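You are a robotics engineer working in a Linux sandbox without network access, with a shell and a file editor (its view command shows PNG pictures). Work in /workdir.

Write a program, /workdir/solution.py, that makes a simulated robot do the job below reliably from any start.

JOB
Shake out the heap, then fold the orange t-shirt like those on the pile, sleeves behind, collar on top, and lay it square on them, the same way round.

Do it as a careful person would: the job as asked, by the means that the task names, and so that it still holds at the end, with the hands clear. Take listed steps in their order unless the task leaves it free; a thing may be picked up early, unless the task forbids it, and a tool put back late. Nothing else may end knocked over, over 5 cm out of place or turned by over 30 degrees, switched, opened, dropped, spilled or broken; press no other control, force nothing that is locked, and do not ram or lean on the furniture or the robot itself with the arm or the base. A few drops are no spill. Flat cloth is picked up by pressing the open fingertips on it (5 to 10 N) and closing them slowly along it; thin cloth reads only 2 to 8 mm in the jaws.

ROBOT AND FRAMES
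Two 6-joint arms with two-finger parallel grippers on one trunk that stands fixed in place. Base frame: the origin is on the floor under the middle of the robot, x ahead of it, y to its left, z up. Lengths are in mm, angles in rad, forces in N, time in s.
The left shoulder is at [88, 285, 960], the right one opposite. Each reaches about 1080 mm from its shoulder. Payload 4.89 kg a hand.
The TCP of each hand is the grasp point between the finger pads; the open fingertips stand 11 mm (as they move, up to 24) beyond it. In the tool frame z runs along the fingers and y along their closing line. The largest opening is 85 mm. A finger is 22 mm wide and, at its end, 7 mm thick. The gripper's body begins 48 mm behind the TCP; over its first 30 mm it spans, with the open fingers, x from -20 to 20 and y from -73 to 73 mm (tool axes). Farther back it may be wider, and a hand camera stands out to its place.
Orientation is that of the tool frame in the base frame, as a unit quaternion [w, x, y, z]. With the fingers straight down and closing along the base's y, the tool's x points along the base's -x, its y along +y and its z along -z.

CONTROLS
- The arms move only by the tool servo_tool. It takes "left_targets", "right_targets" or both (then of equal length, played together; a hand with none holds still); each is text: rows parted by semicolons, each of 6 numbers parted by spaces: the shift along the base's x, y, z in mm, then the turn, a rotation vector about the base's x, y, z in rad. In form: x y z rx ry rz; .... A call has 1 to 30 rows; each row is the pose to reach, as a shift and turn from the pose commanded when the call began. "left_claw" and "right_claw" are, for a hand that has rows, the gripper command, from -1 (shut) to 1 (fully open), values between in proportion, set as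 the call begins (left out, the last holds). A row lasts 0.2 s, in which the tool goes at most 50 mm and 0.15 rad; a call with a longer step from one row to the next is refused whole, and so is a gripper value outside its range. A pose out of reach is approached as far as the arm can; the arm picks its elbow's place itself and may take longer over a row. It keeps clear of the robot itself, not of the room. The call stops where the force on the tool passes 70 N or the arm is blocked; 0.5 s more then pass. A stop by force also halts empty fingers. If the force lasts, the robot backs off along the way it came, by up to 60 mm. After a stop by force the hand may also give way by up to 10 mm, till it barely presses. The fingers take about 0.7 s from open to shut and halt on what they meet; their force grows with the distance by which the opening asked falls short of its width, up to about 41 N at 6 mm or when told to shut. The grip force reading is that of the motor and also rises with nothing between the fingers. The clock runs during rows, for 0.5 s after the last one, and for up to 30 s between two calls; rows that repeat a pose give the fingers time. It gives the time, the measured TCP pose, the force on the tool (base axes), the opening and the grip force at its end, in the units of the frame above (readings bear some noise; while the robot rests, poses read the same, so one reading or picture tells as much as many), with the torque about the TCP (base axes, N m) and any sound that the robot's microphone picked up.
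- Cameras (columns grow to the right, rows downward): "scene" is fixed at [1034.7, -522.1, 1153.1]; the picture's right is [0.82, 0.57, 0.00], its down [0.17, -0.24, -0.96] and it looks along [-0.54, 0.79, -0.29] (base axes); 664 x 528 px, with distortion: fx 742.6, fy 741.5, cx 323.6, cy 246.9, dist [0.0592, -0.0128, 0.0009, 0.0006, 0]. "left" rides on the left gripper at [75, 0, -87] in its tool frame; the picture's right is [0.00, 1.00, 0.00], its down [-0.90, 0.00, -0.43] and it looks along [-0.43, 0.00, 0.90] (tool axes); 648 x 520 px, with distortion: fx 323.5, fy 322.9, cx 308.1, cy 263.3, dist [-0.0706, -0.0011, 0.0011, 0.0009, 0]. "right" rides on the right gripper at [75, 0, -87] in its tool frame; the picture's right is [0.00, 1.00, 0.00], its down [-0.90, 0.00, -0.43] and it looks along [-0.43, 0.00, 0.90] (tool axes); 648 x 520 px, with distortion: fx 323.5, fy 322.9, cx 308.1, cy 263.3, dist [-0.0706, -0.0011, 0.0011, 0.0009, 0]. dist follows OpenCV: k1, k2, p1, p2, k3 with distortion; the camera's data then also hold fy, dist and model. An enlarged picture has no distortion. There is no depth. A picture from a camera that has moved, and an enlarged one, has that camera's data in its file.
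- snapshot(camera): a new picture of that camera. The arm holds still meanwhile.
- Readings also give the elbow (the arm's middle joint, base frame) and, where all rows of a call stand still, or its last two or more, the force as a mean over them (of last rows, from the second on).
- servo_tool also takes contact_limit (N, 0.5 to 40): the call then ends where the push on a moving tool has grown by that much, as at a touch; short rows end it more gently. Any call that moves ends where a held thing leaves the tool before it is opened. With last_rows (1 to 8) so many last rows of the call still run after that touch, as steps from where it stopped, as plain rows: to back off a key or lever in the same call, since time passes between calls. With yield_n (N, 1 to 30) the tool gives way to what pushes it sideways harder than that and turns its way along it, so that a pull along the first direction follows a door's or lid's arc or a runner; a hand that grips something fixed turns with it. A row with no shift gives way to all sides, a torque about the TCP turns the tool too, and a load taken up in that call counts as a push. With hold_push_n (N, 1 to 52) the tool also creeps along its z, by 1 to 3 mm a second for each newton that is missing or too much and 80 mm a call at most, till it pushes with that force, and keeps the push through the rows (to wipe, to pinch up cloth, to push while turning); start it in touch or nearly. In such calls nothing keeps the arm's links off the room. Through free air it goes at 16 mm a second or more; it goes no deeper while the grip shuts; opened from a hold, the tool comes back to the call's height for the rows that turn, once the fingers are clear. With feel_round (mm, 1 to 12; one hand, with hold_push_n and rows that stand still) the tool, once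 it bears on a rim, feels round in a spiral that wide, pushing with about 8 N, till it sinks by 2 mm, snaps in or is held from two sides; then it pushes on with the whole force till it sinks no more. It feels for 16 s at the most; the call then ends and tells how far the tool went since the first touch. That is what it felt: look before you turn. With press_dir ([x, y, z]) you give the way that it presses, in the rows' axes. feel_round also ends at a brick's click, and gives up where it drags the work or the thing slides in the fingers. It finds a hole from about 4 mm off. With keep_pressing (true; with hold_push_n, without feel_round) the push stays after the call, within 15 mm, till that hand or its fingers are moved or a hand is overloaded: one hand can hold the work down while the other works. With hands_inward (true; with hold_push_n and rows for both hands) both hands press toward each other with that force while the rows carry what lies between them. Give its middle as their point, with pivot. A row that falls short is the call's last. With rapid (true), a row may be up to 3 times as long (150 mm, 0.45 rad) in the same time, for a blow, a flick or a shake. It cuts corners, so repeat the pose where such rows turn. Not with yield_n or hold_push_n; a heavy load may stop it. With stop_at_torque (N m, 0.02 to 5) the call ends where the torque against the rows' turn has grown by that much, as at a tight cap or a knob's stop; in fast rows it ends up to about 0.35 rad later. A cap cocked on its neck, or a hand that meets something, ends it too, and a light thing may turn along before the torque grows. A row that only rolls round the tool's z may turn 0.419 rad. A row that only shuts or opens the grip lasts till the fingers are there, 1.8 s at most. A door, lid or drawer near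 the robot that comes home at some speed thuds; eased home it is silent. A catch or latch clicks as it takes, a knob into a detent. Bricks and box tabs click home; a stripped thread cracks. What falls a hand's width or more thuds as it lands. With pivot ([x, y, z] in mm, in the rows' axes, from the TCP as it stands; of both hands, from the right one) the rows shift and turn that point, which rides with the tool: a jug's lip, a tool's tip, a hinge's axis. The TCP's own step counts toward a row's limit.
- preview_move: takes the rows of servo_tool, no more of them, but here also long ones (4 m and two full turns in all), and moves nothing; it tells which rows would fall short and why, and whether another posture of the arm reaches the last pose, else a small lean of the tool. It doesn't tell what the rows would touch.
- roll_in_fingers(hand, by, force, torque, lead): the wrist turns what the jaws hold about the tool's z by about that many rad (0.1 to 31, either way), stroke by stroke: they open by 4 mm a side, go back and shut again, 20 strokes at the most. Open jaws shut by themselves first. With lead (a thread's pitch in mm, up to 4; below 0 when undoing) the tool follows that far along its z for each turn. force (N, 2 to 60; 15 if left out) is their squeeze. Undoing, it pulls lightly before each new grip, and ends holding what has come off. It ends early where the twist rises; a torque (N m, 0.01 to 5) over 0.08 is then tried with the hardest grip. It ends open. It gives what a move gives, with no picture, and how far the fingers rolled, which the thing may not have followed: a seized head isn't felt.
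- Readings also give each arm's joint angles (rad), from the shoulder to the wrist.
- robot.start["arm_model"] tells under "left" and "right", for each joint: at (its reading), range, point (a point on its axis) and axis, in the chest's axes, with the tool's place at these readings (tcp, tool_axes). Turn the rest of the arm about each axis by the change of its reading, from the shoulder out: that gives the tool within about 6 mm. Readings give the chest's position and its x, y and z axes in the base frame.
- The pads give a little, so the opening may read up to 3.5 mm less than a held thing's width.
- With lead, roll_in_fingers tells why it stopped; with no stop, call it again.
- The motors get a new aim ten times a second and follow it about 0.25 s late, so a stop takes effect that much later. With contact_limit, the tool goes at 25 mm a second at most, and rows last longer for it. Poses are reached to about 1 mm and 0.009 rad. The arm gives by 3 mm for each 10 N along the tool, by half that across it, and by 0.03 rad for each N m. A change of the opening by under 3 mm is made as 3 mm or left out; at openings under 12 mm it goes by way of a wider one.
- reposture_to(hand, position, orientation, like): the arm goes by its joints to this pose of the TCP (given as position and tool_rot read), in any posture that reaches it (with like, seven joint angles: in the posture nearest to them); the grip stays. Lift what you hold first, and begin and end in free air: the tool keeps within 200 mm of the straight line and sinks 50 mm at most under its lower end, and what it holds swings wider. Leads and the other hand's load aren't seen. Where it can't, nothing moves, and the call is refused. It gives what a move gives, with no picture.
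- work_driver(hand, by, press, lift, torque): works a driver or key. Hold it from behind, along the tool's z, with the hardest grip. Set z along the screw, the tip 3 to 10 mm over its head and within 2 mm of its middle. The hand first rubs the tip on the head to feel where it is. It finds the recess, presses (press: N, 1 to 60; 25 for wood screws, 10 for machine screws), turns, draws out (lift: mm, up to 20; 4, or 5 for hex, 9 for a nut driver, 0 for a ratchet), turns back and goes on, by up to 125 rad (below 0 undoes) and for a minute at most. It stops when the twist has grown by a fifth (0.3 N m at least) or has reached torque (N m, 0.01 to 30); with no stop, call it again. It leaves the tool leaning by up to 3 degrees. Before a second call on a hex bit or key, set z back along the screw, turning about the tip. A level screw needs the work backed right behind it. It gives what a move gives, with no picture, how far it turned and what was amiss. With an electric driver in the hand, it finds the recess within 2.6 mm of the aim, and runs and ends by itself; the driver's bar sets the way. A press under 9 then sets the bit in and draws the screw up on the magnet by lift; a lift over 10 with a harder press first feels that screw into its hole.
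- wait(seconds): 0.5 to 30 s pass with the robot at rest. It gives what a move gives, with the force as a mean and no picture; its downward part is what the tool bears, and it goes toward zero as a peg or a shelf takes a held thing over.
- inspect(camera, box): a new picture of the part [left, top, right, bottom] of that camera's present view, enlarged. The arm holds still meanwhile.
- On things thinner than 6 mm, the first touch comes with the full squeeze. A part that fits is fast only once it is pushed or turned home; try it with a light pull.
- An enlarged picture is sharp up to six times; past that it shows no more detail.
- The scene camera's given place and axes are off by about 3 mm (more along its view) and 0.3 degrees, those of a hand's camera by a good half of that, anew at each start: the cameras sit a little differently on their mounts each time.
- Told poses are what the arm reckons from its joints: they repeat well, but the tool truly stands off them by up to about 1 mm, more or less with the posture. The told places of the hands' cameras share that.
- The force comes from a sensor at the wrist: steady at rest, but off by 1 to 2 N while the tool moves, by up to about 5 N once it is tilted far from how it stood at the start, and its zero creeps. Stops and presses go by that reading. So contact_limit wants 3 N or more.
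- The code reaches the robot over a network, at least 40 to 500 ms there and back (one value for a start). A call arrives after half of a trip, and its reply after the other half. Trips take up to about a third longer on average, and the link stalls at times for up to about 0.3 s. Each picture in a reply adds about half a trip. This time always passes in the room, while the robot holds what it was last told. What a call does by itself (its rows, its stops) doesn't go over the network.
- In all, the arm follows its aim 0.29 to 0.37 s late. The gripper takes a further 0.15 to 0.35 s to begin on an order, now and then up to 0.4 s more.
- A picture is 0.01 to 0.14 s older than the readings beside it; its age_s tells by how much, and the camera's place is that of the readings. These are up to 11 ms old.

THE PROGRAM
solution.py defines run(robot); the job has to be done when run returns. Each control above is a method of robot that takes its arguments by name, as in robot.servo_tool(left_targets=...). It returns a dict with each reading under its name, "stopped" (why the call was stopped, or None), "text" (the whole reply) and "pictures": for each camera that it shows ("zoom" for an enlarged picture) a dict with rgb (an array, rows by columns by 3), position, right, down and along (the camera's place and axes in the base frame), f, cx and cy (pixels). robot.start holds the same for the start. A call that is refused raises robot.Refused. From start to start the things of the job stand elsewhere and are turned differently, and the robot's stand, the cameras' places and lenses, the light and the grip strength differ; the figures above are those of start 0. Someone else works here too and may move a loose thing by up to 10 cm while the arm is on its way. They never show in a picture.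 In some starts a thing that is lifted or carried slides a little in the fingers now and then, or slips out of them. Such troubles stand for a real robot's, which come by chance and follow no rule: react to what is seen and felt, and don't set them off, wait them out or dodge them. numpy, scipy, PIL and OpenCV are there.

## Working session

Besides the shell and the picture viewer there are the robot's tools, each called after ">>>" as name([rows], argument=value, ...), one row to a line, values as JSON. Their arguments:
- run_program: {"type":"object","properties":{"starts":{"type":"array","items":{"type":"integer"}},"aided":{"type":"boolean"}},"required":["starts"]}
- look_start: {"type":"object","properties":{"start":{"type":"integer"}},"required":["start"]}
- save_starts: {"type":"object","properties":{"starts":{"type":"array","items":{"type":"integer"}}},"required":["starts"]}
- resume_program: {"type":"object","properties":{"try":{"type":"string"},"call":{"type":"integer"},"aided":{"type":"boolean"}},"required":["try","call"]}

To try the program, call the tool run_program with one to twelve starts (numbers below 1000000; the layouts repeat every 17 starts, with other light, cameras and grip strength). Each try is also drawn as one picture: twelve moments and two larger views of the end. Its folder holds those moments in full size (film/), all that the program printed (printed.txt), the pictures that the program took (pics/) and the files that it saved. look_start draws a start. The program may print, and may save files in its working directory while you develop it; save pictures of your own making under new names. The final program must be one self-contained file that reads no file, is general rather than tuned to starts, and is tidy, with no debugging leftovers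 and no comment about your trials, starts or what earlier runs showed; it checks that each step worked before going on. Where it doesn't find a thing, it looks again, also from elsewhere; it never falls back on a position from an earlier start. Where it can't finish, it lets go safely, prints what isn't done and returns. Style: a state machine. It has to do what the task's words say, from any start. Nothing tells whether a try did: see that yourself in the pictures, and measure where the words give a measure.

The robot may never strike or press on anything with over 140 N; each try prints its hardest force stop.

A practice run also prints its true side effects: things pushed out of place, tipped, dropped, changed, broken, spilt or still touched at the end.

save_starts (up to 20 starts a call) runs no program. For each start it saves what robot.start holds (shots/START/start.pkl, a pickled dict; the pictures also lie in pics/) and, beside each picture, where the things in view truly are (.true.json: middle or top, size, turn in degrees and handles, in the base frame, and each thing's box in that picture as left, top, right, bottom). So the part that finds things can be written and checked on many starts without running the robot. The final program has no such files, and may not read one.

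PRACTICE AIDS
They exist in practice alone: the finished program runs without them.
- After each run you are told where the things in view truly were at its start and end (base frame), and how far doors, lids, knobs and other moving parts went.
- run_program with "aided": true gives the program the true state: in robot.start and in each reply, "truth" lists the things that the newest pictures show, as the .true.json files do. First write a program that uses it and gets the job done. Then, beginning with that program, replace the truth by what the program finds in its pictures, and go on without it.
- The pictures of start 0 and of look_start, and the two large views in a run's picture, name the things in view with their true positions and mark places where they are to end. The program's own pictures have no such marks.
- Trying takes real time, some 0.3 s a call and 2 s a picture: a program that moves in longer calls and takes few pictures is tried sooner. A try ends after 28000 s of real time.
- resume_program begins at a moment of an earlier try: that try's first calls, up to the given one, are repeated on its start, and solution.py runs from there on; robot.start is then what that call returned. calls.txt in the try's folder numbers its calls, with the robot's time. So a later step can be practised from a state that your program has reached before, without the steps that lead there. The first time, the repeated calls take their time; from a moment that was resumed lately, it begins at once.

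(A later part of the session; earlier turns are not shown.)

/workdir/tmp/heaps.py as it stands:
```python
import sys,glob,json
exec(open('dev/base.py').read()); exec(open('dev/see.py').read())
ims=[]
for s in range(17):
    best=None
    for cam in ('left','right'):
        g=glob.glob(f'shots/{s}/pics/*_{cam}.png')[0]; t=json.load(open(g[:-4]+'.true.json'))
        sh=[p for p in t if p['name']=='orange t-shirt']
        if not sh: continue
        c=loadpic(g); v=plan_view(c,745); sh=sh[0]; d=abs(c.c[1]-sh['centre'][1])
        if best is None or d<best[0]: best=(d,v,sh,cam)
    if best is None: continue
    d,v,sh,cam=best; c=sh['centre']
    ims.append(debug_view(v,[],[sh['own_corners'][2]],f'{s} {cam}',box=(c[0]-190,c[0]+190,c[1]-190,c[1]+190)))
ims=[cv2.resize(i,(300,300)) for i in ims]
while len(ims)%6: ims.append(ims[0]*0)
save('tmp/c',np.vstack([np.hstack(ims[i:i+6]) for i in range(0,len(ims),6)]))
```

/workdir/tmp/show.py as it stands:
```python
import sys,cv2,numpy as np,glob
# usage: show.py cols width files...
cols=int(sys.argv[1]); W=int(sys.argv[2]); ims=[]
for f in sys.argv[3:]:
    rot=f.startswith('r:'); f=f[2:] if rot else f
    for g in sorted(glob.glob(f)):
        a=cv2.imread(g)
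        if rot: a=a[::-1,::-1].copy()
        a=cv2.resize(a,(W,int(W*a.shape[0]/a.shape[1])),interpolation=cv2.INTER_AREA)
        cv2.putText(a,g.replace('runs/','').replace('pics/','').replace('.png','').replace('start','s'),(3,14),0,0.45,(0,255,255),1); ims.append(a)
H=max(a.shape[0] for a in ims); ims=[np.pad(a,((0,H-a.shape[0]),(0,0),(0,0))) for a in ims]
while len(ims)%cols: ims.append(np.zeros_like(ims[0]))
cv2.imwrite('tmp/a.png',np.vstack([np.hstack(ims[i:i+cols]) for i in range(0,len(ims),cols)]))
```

View /workdir/start0/pics/000_scene.png

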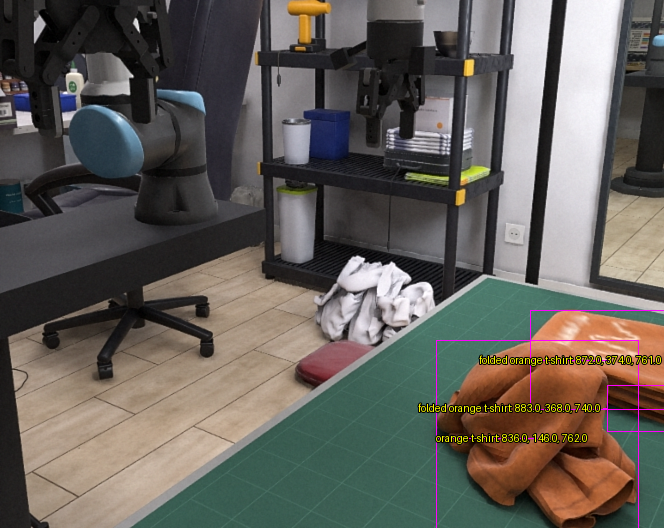

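View /workdir/tmp/m_scene.png

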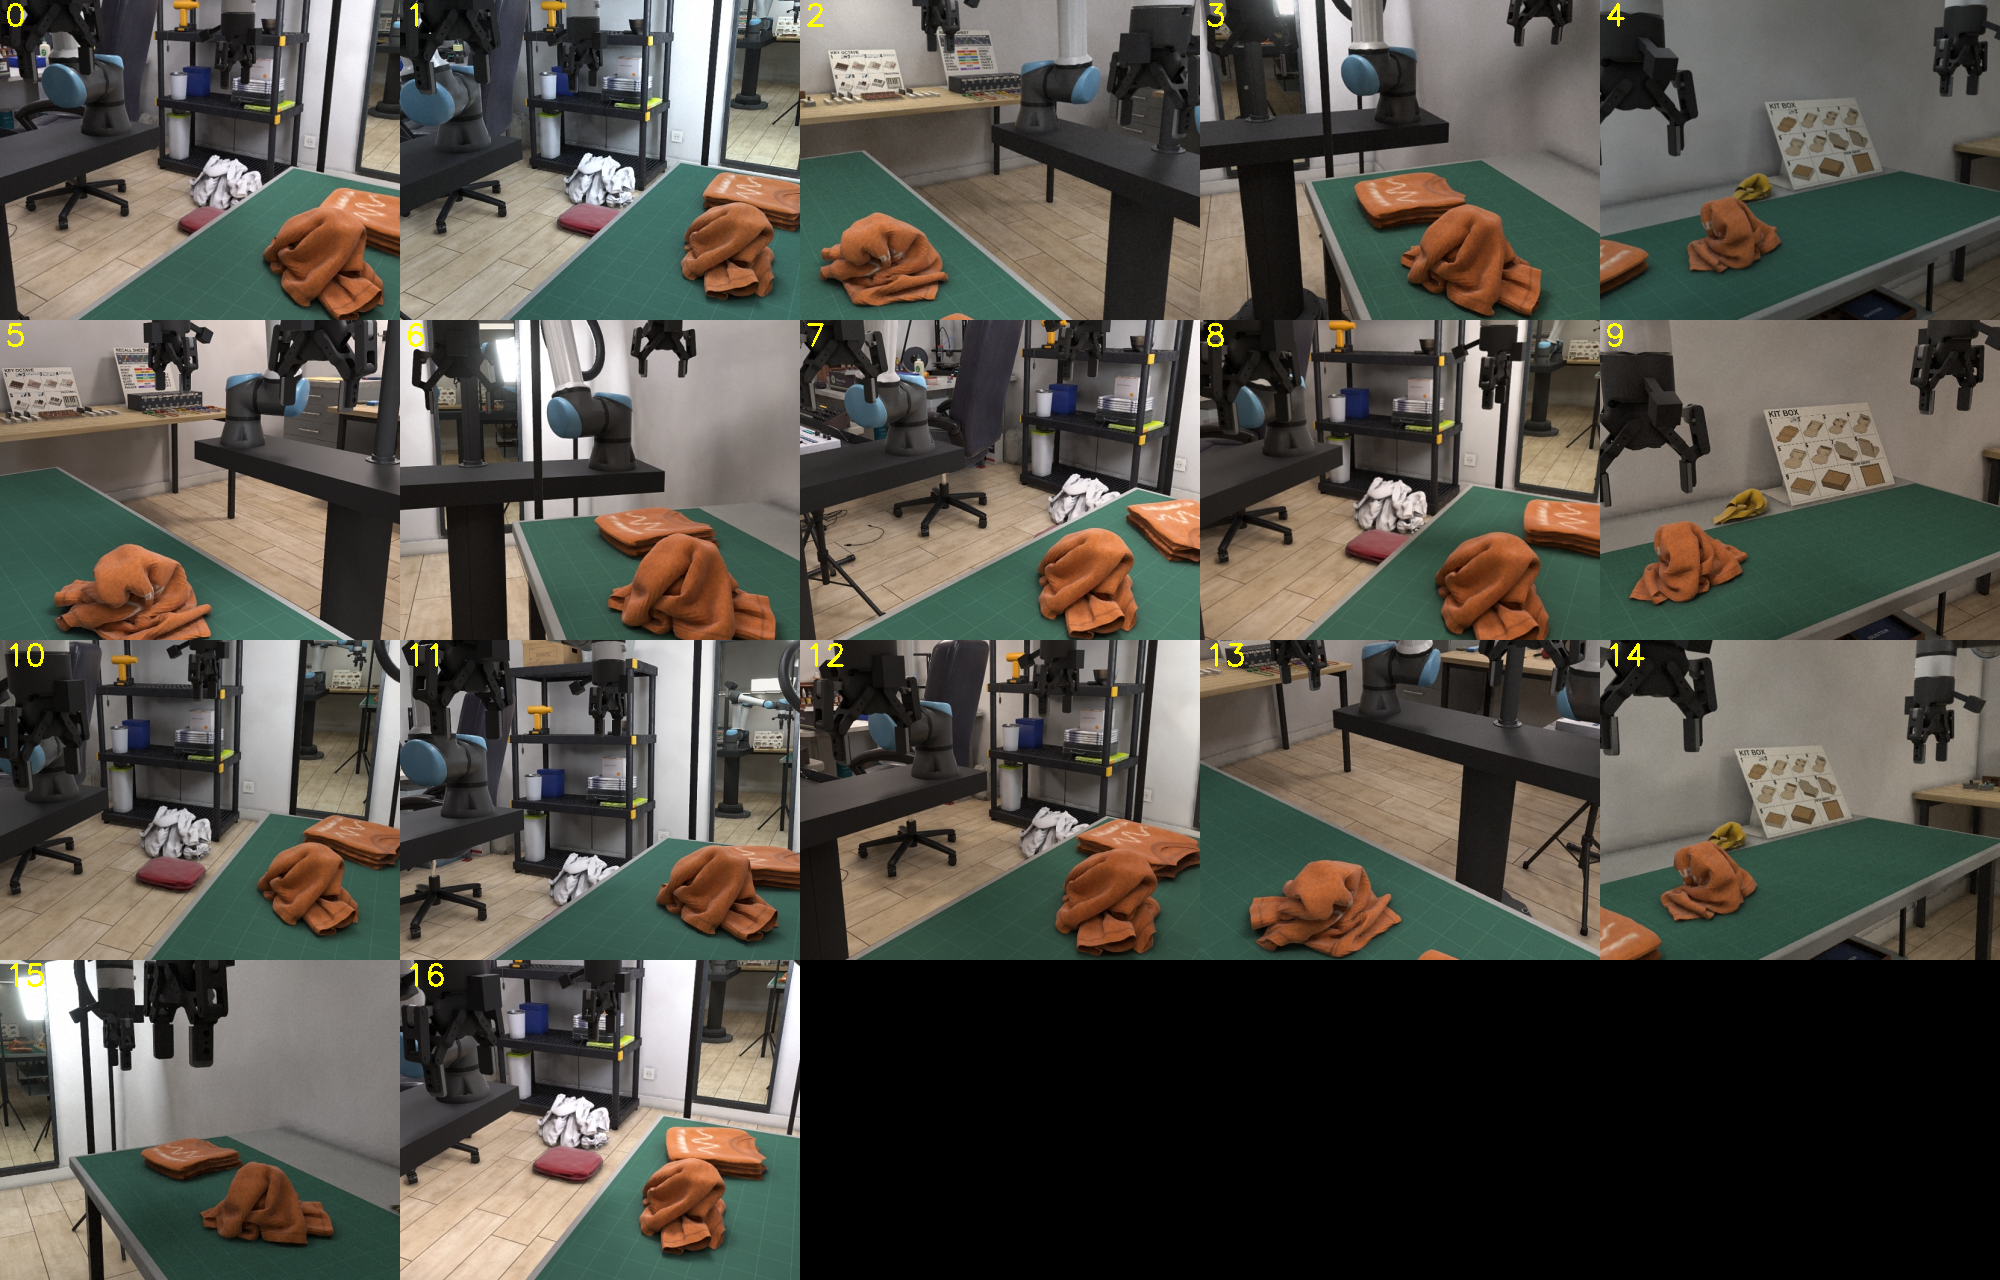

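```bash
cd /workdir; sed -i "s/for p in t if p\['name'\]/for p in t['things'] if p['name']/" tmp/heaps.py; python3 tmp/heaps.py; python3 - <<'E'
import json,glob,math
for s in range(17):
    T={}
    for cam in('left','right','scene'):
        t=json.load(open(f'/workdir/shots/{s}/pics/000_{cam}.true.json'))['things']
        for p in t: T[(p['name'],p['centre'][2]>750)]=p
    sh=[p for k,p in T.items() if k[0]=='orange t-shirt'][0]
    pl=[p for k,p in T.items() if k[0].startswith('folded')]
    c=sh['centre']; k=sh['own_corners']
    print(s,c,'ang2 %d'%math.degrees(math.atan2(k[2][1]-c[1],k[2][0]-c[0])),[ (p['centre'],p['yaw']+90) for p in pl], [k[0] for k in T if 'orange' not in k[0]])
E
```

```text
0 [836.0, 146.0, 762.0] ang2 -55 [([872.0, 374.0, 761.0], 2.0), ([883.0, 368.0, 740.0], -1.0)] []
1 [843.0, 281.0, 762.0] ang2 -87 [] []
2 [774.0, 120.0, 762.0] ang2 -77 [([807.0, 433.0, 761.0], 18.0), ([821.0, 433.0, 740.0], 15.0)] []
3 [828.0, 271.0, 762.0] ang2 18 [([552.0, 276.0, 761.0], 90.0), ([561.0, 286.0, 740.0], 88.0)] []
4 [825.0, 194.0, 762.0] ang2 -78 [([898.0, 483.0, 761.0], 25.0), ([910.0, 478.0, 740.0], 23.0)] []
5 [792.0, 167.0, 762.0] ang2 -70 [([861.0, 427.0, 761.0], 4.0), ([875.0, 422.0, 740.0], 2.0)] []
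6 [834.0, 276.0, 762.0] ang2 32 [([527.0, 359.0, 761.0], 100.0), ([527.0, 373.0, 740.0], 97.0)] []
7 [826.0, 234.0, 762.0] ang2 -62 [([854.0, 571.0, 761.0], -32.0), ([856.0, 564.0, 740.0], -35.0)] []
8 [796.0, 36.0, 762.0] ang2 -73 [([889.0, 365.0, 761.0], 10.0), ([902.0, 366.0, 740.0], 7.0)] []
9 [863.0, 207.0, 762.0] ang2 -86 [([788.0, 544.0, 761.0], 3.0), ([799.0, 538.0, 740.0], 0.0)] []
10 [834.0, 241.0, 762.0] ang2 -65 [] []
11 [825.0, 198.0, 762.0] ang2 -51 [([869.0, 441.0, 761.0], 25.0)] []
12 [814.0, 114.0, 762.0] ang2 -78 [([752.0, 379.0, 761.0], -8.0), ([761.0, 364.0, 740.0], -11.0)] []
13 [850.0, 177.0, 762.0] ang2 -61 [] []
14 [845.0, 297.0, 762.0] ang2 -71 [([784.0, 580.0, 761.0], 5.0), ([798.0, 576.0, 740.0], 2.0)] []
15 [824.0, 155.0, 762.0] ang2 -50 [([850.0, 516.0, 761.0], 14.0), ([863.0, 518.0, 740.0], 12.0)] []
16 [765.0, 200.0, 762.0] ang2 -87 [([772.0, 463.0, 761.0], 18.0), ([785.0, 463.0, 740.0], 16.0)] []
```

View /workdir/tmp/c.png

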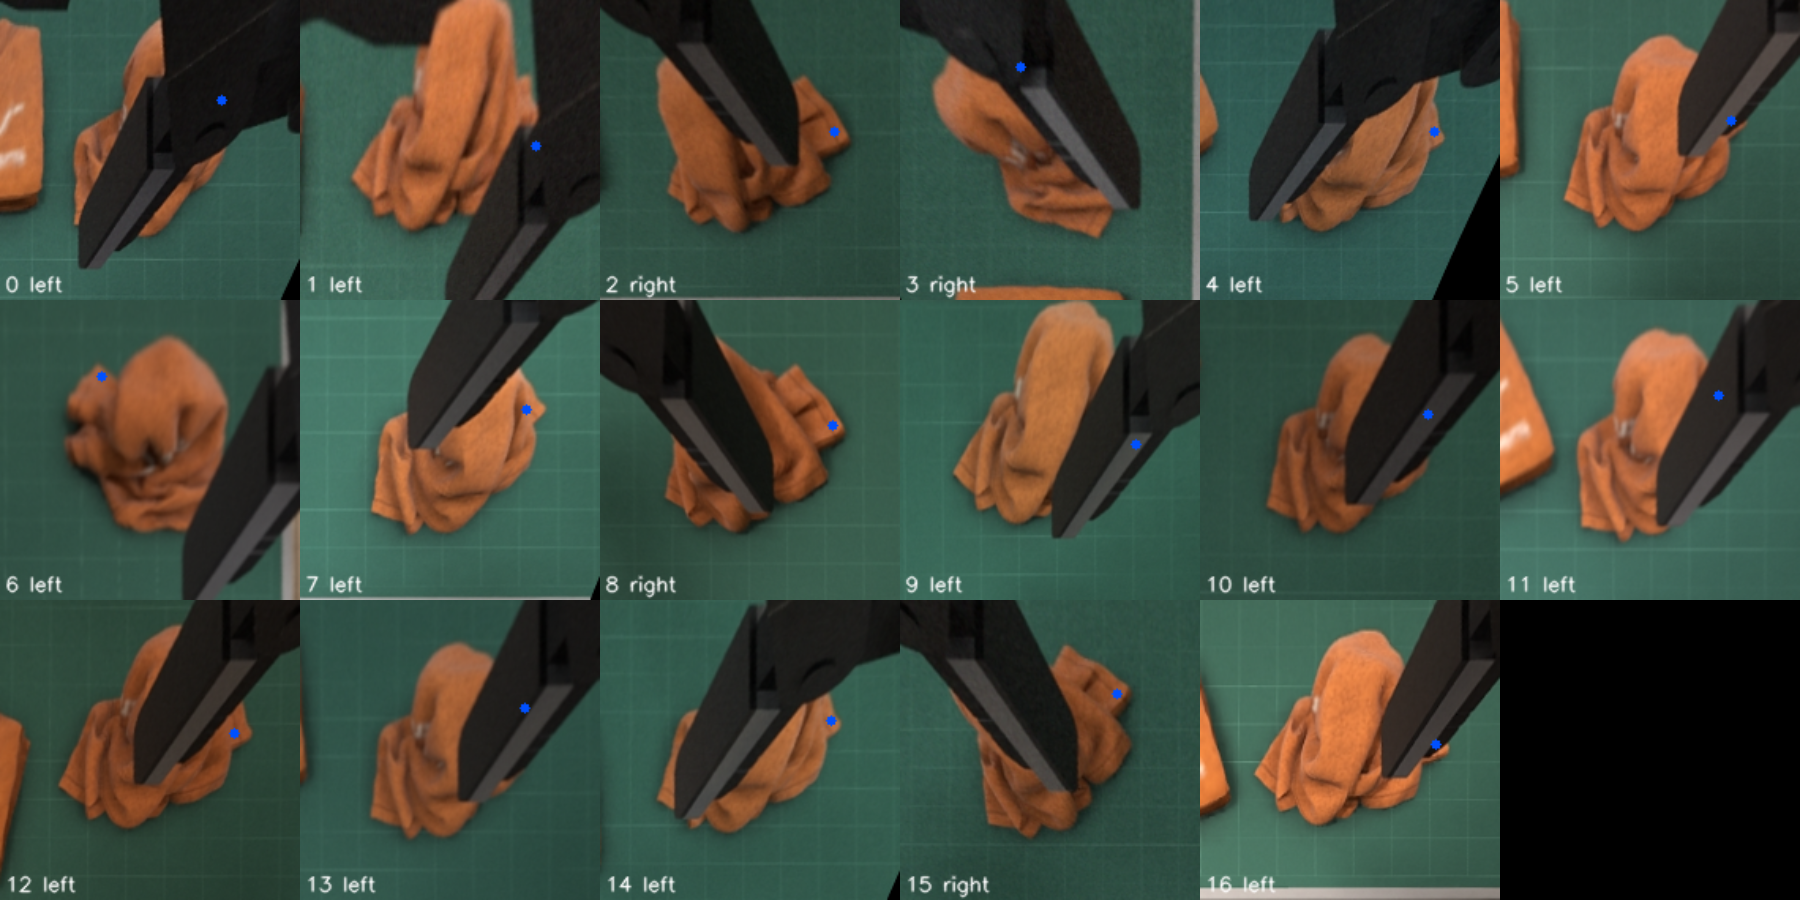

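```bash
cd /workdir; ls runs/005_start9 runs/005_start9/pics | head -60; grep -h look runs/005_start*/log.txt | head -60; python3 tmp/show.py 8 245 "runs/005_start*/v0[234].png"
```

```text
runs/005_start9:
calls.txt
film
film.png
log.txt
pics
printed.txt
solution.py
v01.png
v02.png
v03.png

runs/005_start9/pics:
000_left.json
000_left.png
000_right.json
000_right.png
000_scene.json
000_scene.png
010_zoom.json
010_zoom.png
025_zoom.json
025_zoom.png
040_zoom.json
040_zoom.png
look n7 m0.27 c0.47 o336 w52 a-4 [606, 45]
look n17 m0.39 c0.59 o0 w2324 a-144 [841, 190]
look n28 m0.48 c0.83 o0 w0 a-1 [570, -16]
look n39 m0.50 c0.88 o0 w0 a4 [570, -17]
look n7 m0.22 c0.44 o0 w0 a-66 [554, 255]
look n17 m0.47 c0.67 o0 w3360 a-138 [842, 182]
look n28 m0.38 c0.74 o100 w0 a-6 [547, 19]
look n39 m0.36 c0.72 o0 w0 a-5 [551, 18]
look n7 m0.24 c0.48 o0 w0 a-67 [554, 225]
look n17 m0.39 c0.61 o224 w2540 a-144 [836, 181]
look n28 m0.82 c0.97 o40 w3232 a-176 [1095, 28]
look n7 m0.27 c0.48 o300 w152 a-3 [600, 38]
look n17 m0.46 c0.66 o0 w2996 a-137 [826, 187]
look n28 m0.47 c0.85 o12 w0 a0 [580, -9]
look n39 m0.61 c0.91 o24 w0 a0 [587, 6]
look n7 m0.22 c0.50 o808 w276 a155 [864, -38]
look n17 m0.43 c0.64 o0 w2192 a-142 [837, 185]
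look n28 m0.43 c0.85 o88 w0 a0 [562, 22]
look n39 m0.54 c0.88 o12 w0 a5 [575, 0]
look n7 m0.23 c0.45 o568 w0 a-11 [597, 58]
look n17 m0.44 c0.64 o8 w2500 a-143 [836, 182]
look n28 m0.45 c0.76 o8 w0 a-2 [529, 6]
look n39 m0.49 c0.76 o0 w0 a-3 [533, 7]
look n7 m0.23 c0.45 o652 w180 a-7 [606, 53]
look n17 m0.49 c0.66 o0 w2800 a-140 [840, 184]
look n28 m0.45 c0.79 o340 w0 a-4 [595, -4]
look n39 m0.49 c0.84 o44 w0 a1 [565, -1]
look n7 m0.26 c0.46 o508 w8 a-6 [593, 47]
look n17 m0.42 c0.62 o0 w2176 a-143 [837, 189]
look n28 m0.48 c0.68 o1636 w312 a6 [492, -22]
look n39 m0.41 c0.64 o2232 w308 a-92 [801, 292]
look n7 m0.25 c0.50 o388 w0 a-9 [586, 54]
look n17 m0.51 c0.66 o0 w3188 a-139 [836, 185]
look n28 m0.61 c0.84 o32 w0 a0 [548, -7]
look n39 m0.34 c0.78 o44 w0 a2 [555, -19]
look n7 m0.27 c0.46 o292 w28 a-4 [596, 40]
look n17 m0.48 c0.66 o92 w2988 a-136 [825, 177]
look n28 m0.52 c0.71 o480 w0 a2 [496, -7]
look n39 m0.48 c0.70 o4 w0 a-1 [509, 21]
look n7 m0.28 c0.48 o180 w24 a-4 [594, 44]
look n17 m0.49 c0.66 o4 w2688 a-136 [827, 184]
look n28 m0.61 c0.91 o984 w2936 a-177 [1044, -1]
look n7 m0.25 c0.48 o312 w144 a-5 [596, 40]
look n17 m0.46 c0.63 o0 w2408 a-140 [832, 184]
look n28 m0.83 c0.98 o112 w2836 a-177 [1066, 3]
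```

View /workdir/tmp/a.png

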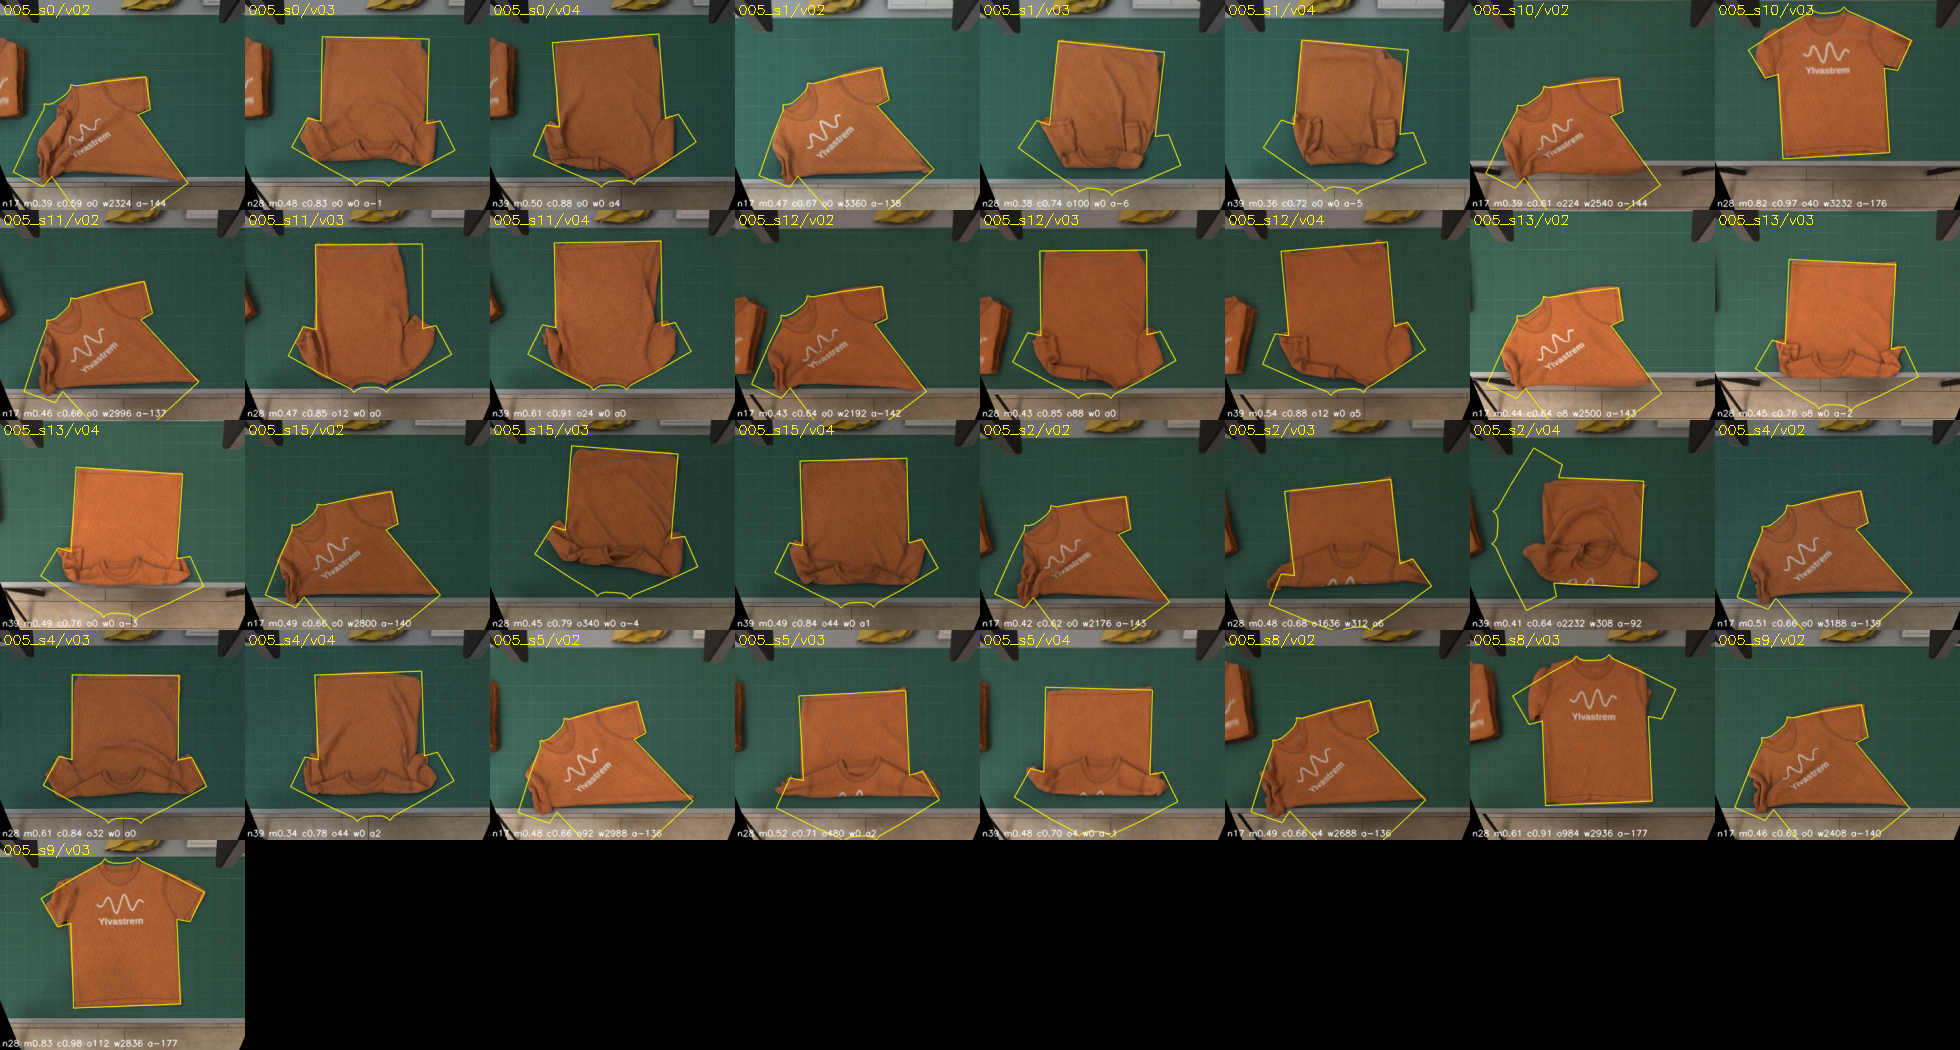

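```bash
cd /workdir; sed -n '/^def diag/,$p' runs/005_start9/solution.py; cut -c1-210 runs/005_start9/log.txt | grep -v truth | head -70; python3 tmp/show.py 3 640 shots/3/pics/000_scene.png shots/3/pics/000_left.png shots/3/pics/000_right.png shots/6/pics/000_scene.png shots/6/pics/000_left.png shots/6/pics/000_right.png
```

```text
def diag(b,robot):
    t=[t for t in robot.start['truth'] if t['name']=='orange t-shirt'][0]; set_pile(robot.start['truth'])
    c=np.array(t['centre'][:2]); k=np.array(t['own_corners'][3][:2]); g=k+unit(c-k)*5
    pinch(b,{'left':pinch_pose('left',g,c-k)},w=40,high=140)
    y=b.here('left')[3]
    b.go({'left':[pose(g,900,y),pose((720,60),1220,-0.4),pose((720,-220),1200,-0.5,(0.4,-0.4))],'right':pose((500,-480),1000)})
    b.go({'left':[pose((720,-200),1140,-0.5),pose((720,200),775,-0.3)]},step=40)
    f=look(b,'right',-120,park=False)
    o=f.outline; tip=o[np.argmax(np.linalg.norm(o-b.pos('left')[:2],axis=1))]; d=unit(o[np.linalg.norm(o-tip,axis=1)<50].mean(0)-tip)
    pinch(b,{'right':pinch_pose('right',tip+d*20,perp(d))},w=40)
    lay2(b,(625,0),0,-1,290,do_shake=False)
    return look(b)
def fold1(b,h,p,n,to,w=30,rise=None,zend=34,push=7):
    q=pinch_pose(h,p,n,w=w); pinch(b,{h:q},w=w,push=push,others={OTHER[h]:PARK(OTHER[h])})
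    d=np.linalg.norm(to-p); rise=0.42*d if rise is None else rise; z0=b.pos(h)[2]
    path=[pose(p+(to-p)*(1-math.cos(t))/2,z0+(TZ+zend-z0)*t/np.pi+rise*math.sin(t),q[3],q[4:]) for t in np.linspace(0,np.pi,9)[1:]]
    b.go({h:path},step=30); release(b,[h],w=w)
def nearer(*ps): return min(HANDS,key=lambda h:max(np.linalg.norm(np.array(p)-BASE[h][:2]) for p in ps))
def shoulders(b,f,lat,mode):
    q=np.array([np.interp(lat,HALF[4:7,1],HALF[4:7,0]),lat])
    pts=[edge_point(f,q*[1,s]) for s in (1,-1)]; pts.sort(key=lambda p:-p[0][1])
    g={h:pinch_pose(h,p,n if mode=='across' else perp(n),prefer=-SIDE[h]*0.8) for h,(p,n) in zip(HANDS,pts)}
    pinch(b,g)
def run(robot):
    b=Bot(robot)
    lat,mode={0:(115,'across'),1:(115,'along'),2:(215,'across'),4:(160,'across'),5:(215,'along'),8:(115,'across'),9:(160,'across'),10:(215,'across'),11:(90,'across'),12:(115,'across'),13:(160,'along'),15:(130,'across')}[START]
    f=diag(b,robot)
    shoulders(b,f,lat,mode)
    if START in (8,9,10): lay2(b,(990,0),0,1,390)
    else: lay2(b,(645,0),0,-1,380,start=(1000,0))
    f=look(b)
    print(START,f.match,f.cover,f.white)
    if START in (8,9,10): return
    shoulders(b,f,115,'across')
    lay2(b,(645,0),0,-1,390,start=(1000,0))
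    f=look(b)
    print(START,f.match,f.cover,f.white)
1 servo real 5 t 2.9  L [845, 295, 761] y0.20 l0.00 F[0.6, 0.1, 1.6] w40.0
2 servo real 17 t 4.5  L [845, 295, 758] y0.20 l0.00 F[0.7, 0.9, 4.0] w40.0
3 servo real 87 t 10.6  L [846, 294, 759] y0.20 l0.01 F[2.0, -0.8, 7.0] w6.5
4 servo real 175 t 17.5  L [719, -219, 1196] y-0.49 l0.56 F[1.7, 0.1, -1.7] w5.2 R [500, -480, 1000] y0.00 l0.00 F[0.0, 0.1, -0.1] w85.2
5 servo real 268 t 21.8  L [721, 200, 776] y-0.31 l0.00 F[1.7, -0.7, 0.6] w5.2
6 servo real 363 t 25.0  R [639, -120, 1200] y0.00 l0.13 F[0.1, 0.1, -0.4] w85.2
look n7 m0.25 c0.48 o312 w144 a-5 [596, 40]
8 servo real 502 t 29.6  R [707, -190, 760] y1.49 l0.00 F[0.8, 0.5, 0.1] w40.8
9 servo real 548 t 31.3  R [707, -190, 755] y1.49 l0.00 F[-0.2, 0.6, 3.7] w40.8
10 servo real 750 t 37.3  R [707, -190, 756] y1.50 l0.01 F[-1.4, 0.3, 6.8] w2.8
11 servo real 818 t 40.2  L [740, 195, 1079] y-0.27 l0.01 F[0.7, 0.7, -1.1] w5.2 R [739, -196, 1077] y1.53 l0.00 F[0.1, 1.1, -0.5] w2.8
12 servo real 847 t 42.6 stopped in row 1 (left hand): the force on the tool changed by as much as was asked; the c L [740, 220, 1080] y-0.27 l0.00 F[0.7, -1.7, -0.2] w5.2 R [740, -219, 1079] y1.53 l0.00 F[0.3,
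   text stopped in row 1 (left hand): the force on the tool changed by as much as was asked; the commanded pose now lies on the row's line, as far along as the tool got
D 432.8013217847001 5.2 2.8
13 servo real 886 t 45.3  L [945, 216, 1081] y-0.27 l0.26 F[0.8, -1.7, -1.1] w5.2 R [944, -216, 1080] y1.53 l0.26 F[-0.3, 1.9, -0.1] w2.8
14 servo real 974 t 49.3  L [626, 216, 768] y-0.27 l0.01 F[1.3, -1.5, 0.6] w5.2 R [626, -216, 768] y1.53 l0.00 F[0.7, 2.2, 0.1] w2.8
15 servo real 1019 t 52.2  L [624, 217, 838] y-0.27 l0.01 F[1.1, 0.9, -0.9] w40.0 R [625, -216, 838] y1.53 l0.00 F[0.2, 0.2, -0.9] w40.0
16 servo real 1023 t 55.7  L [560, 380, 950] y-0.01 l0.01 F[0.6, -0.1, -0.6] w40.0 R [640, -19, 1200] y0.00 l0.13 F[0.0, 1.0, -0.2] w85.2
look n17 m0.46 c0.63 o0 w2408 a-140 [832, 184]
18 servo real 1038 t 60.9  L [693, 251, 761] y0.28 l0.01 F[0.7, 0.4, -0.5] w30.0 R [882, 13, 761] y1.76 l0.18 F[-0.6, -0.1, 0.7] w29.5
19 servo real 1059 t 62.6  L [693, 251, 756] y0.28 l0.00 F[0.5, 1.0, 4.7] w30.0 R [883, 14, 756] y1.76 l0.17 F[0.3, -1.5, 6.2] w30.0
20 servo real 1084 t 64.5  L [693, 250, 756] y0.28 l0.01 F[2.0, -1.0, 6.3] w2.8 R [882, 14, 757] y1.76 l0.17 F[-0.6, -0.5, 7.4] w2.5
21 servo real 1138 t 68.3  L [739, 152, 1176] y-0.40 l0.01 F[0.9, -0.3, -1.9] w2.8 R [739, -152, 1176] y1.09 l0.00 F[0.0, 1.0, -0.5] w2.5
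22 servo real 1161 t 70.3 stopped in row 1 (left hand): the force on the tool changed by as much as was asked; the c L [740, 167, 1179] y-0.39 l0.00 F[2.5, -2.7, -0.7] w2.8 R [740, -166, 1178] y1.08 l0.00 F[-0.
   text stopped in row 1 (left hand): the force on the tool changed by as much as was asked; the commanded pose now lies on the row's line, as far along as the tool got
D 327.60029976005717 2.8 2.5
23 servo real 1189 t 73.0  L [740, 167, 1179] y-0.40 l0.00 F[0.6, -1.6, -1.0] w2.8 R [740, -167, 1178] y1.08 l0.00 F[0.2, 3.4, -0.8] w2.5
24 servo real 1211 t 75.4  L [570, 164, 1179] y-0.39 l0.00 F[1.1, -1.4, 0.3] w2.8 R [570, -163, 1180] y1.08 l0.00 F[-0.1, 1.7, -0.5] w2.5
25 servo real 1254 t 80.4  L [990, 164, 769] y-0.39 l0.19 F[1.2, -0.6, -0.3] w2.8 R [990, -164, 768] y1.09 l0.20 F[-0.4, 1.6, 0.5] w2.5
26 servo real 1268 t 83.2  L [990, 164, 838] y-0.39 l0.22 F[0.5, -1.1, -0.9] w40.0 R [990, -164, 838] y1.09 l0.22 F[-0.3, 0.7, -0.4] w40.5
27 servo real 1272 t 86.7  L [560, 380, 949] y-0.00 l0.00 F[-0.1, -0.1, -0.1] w40.0 R [640, -20, 1200] y-0.01 l0.14 F[0.4, 0.4, -0.6] w85.2
look n28 m0.83 c0.98 o112 w2836 a-177 [1066, 3]
```

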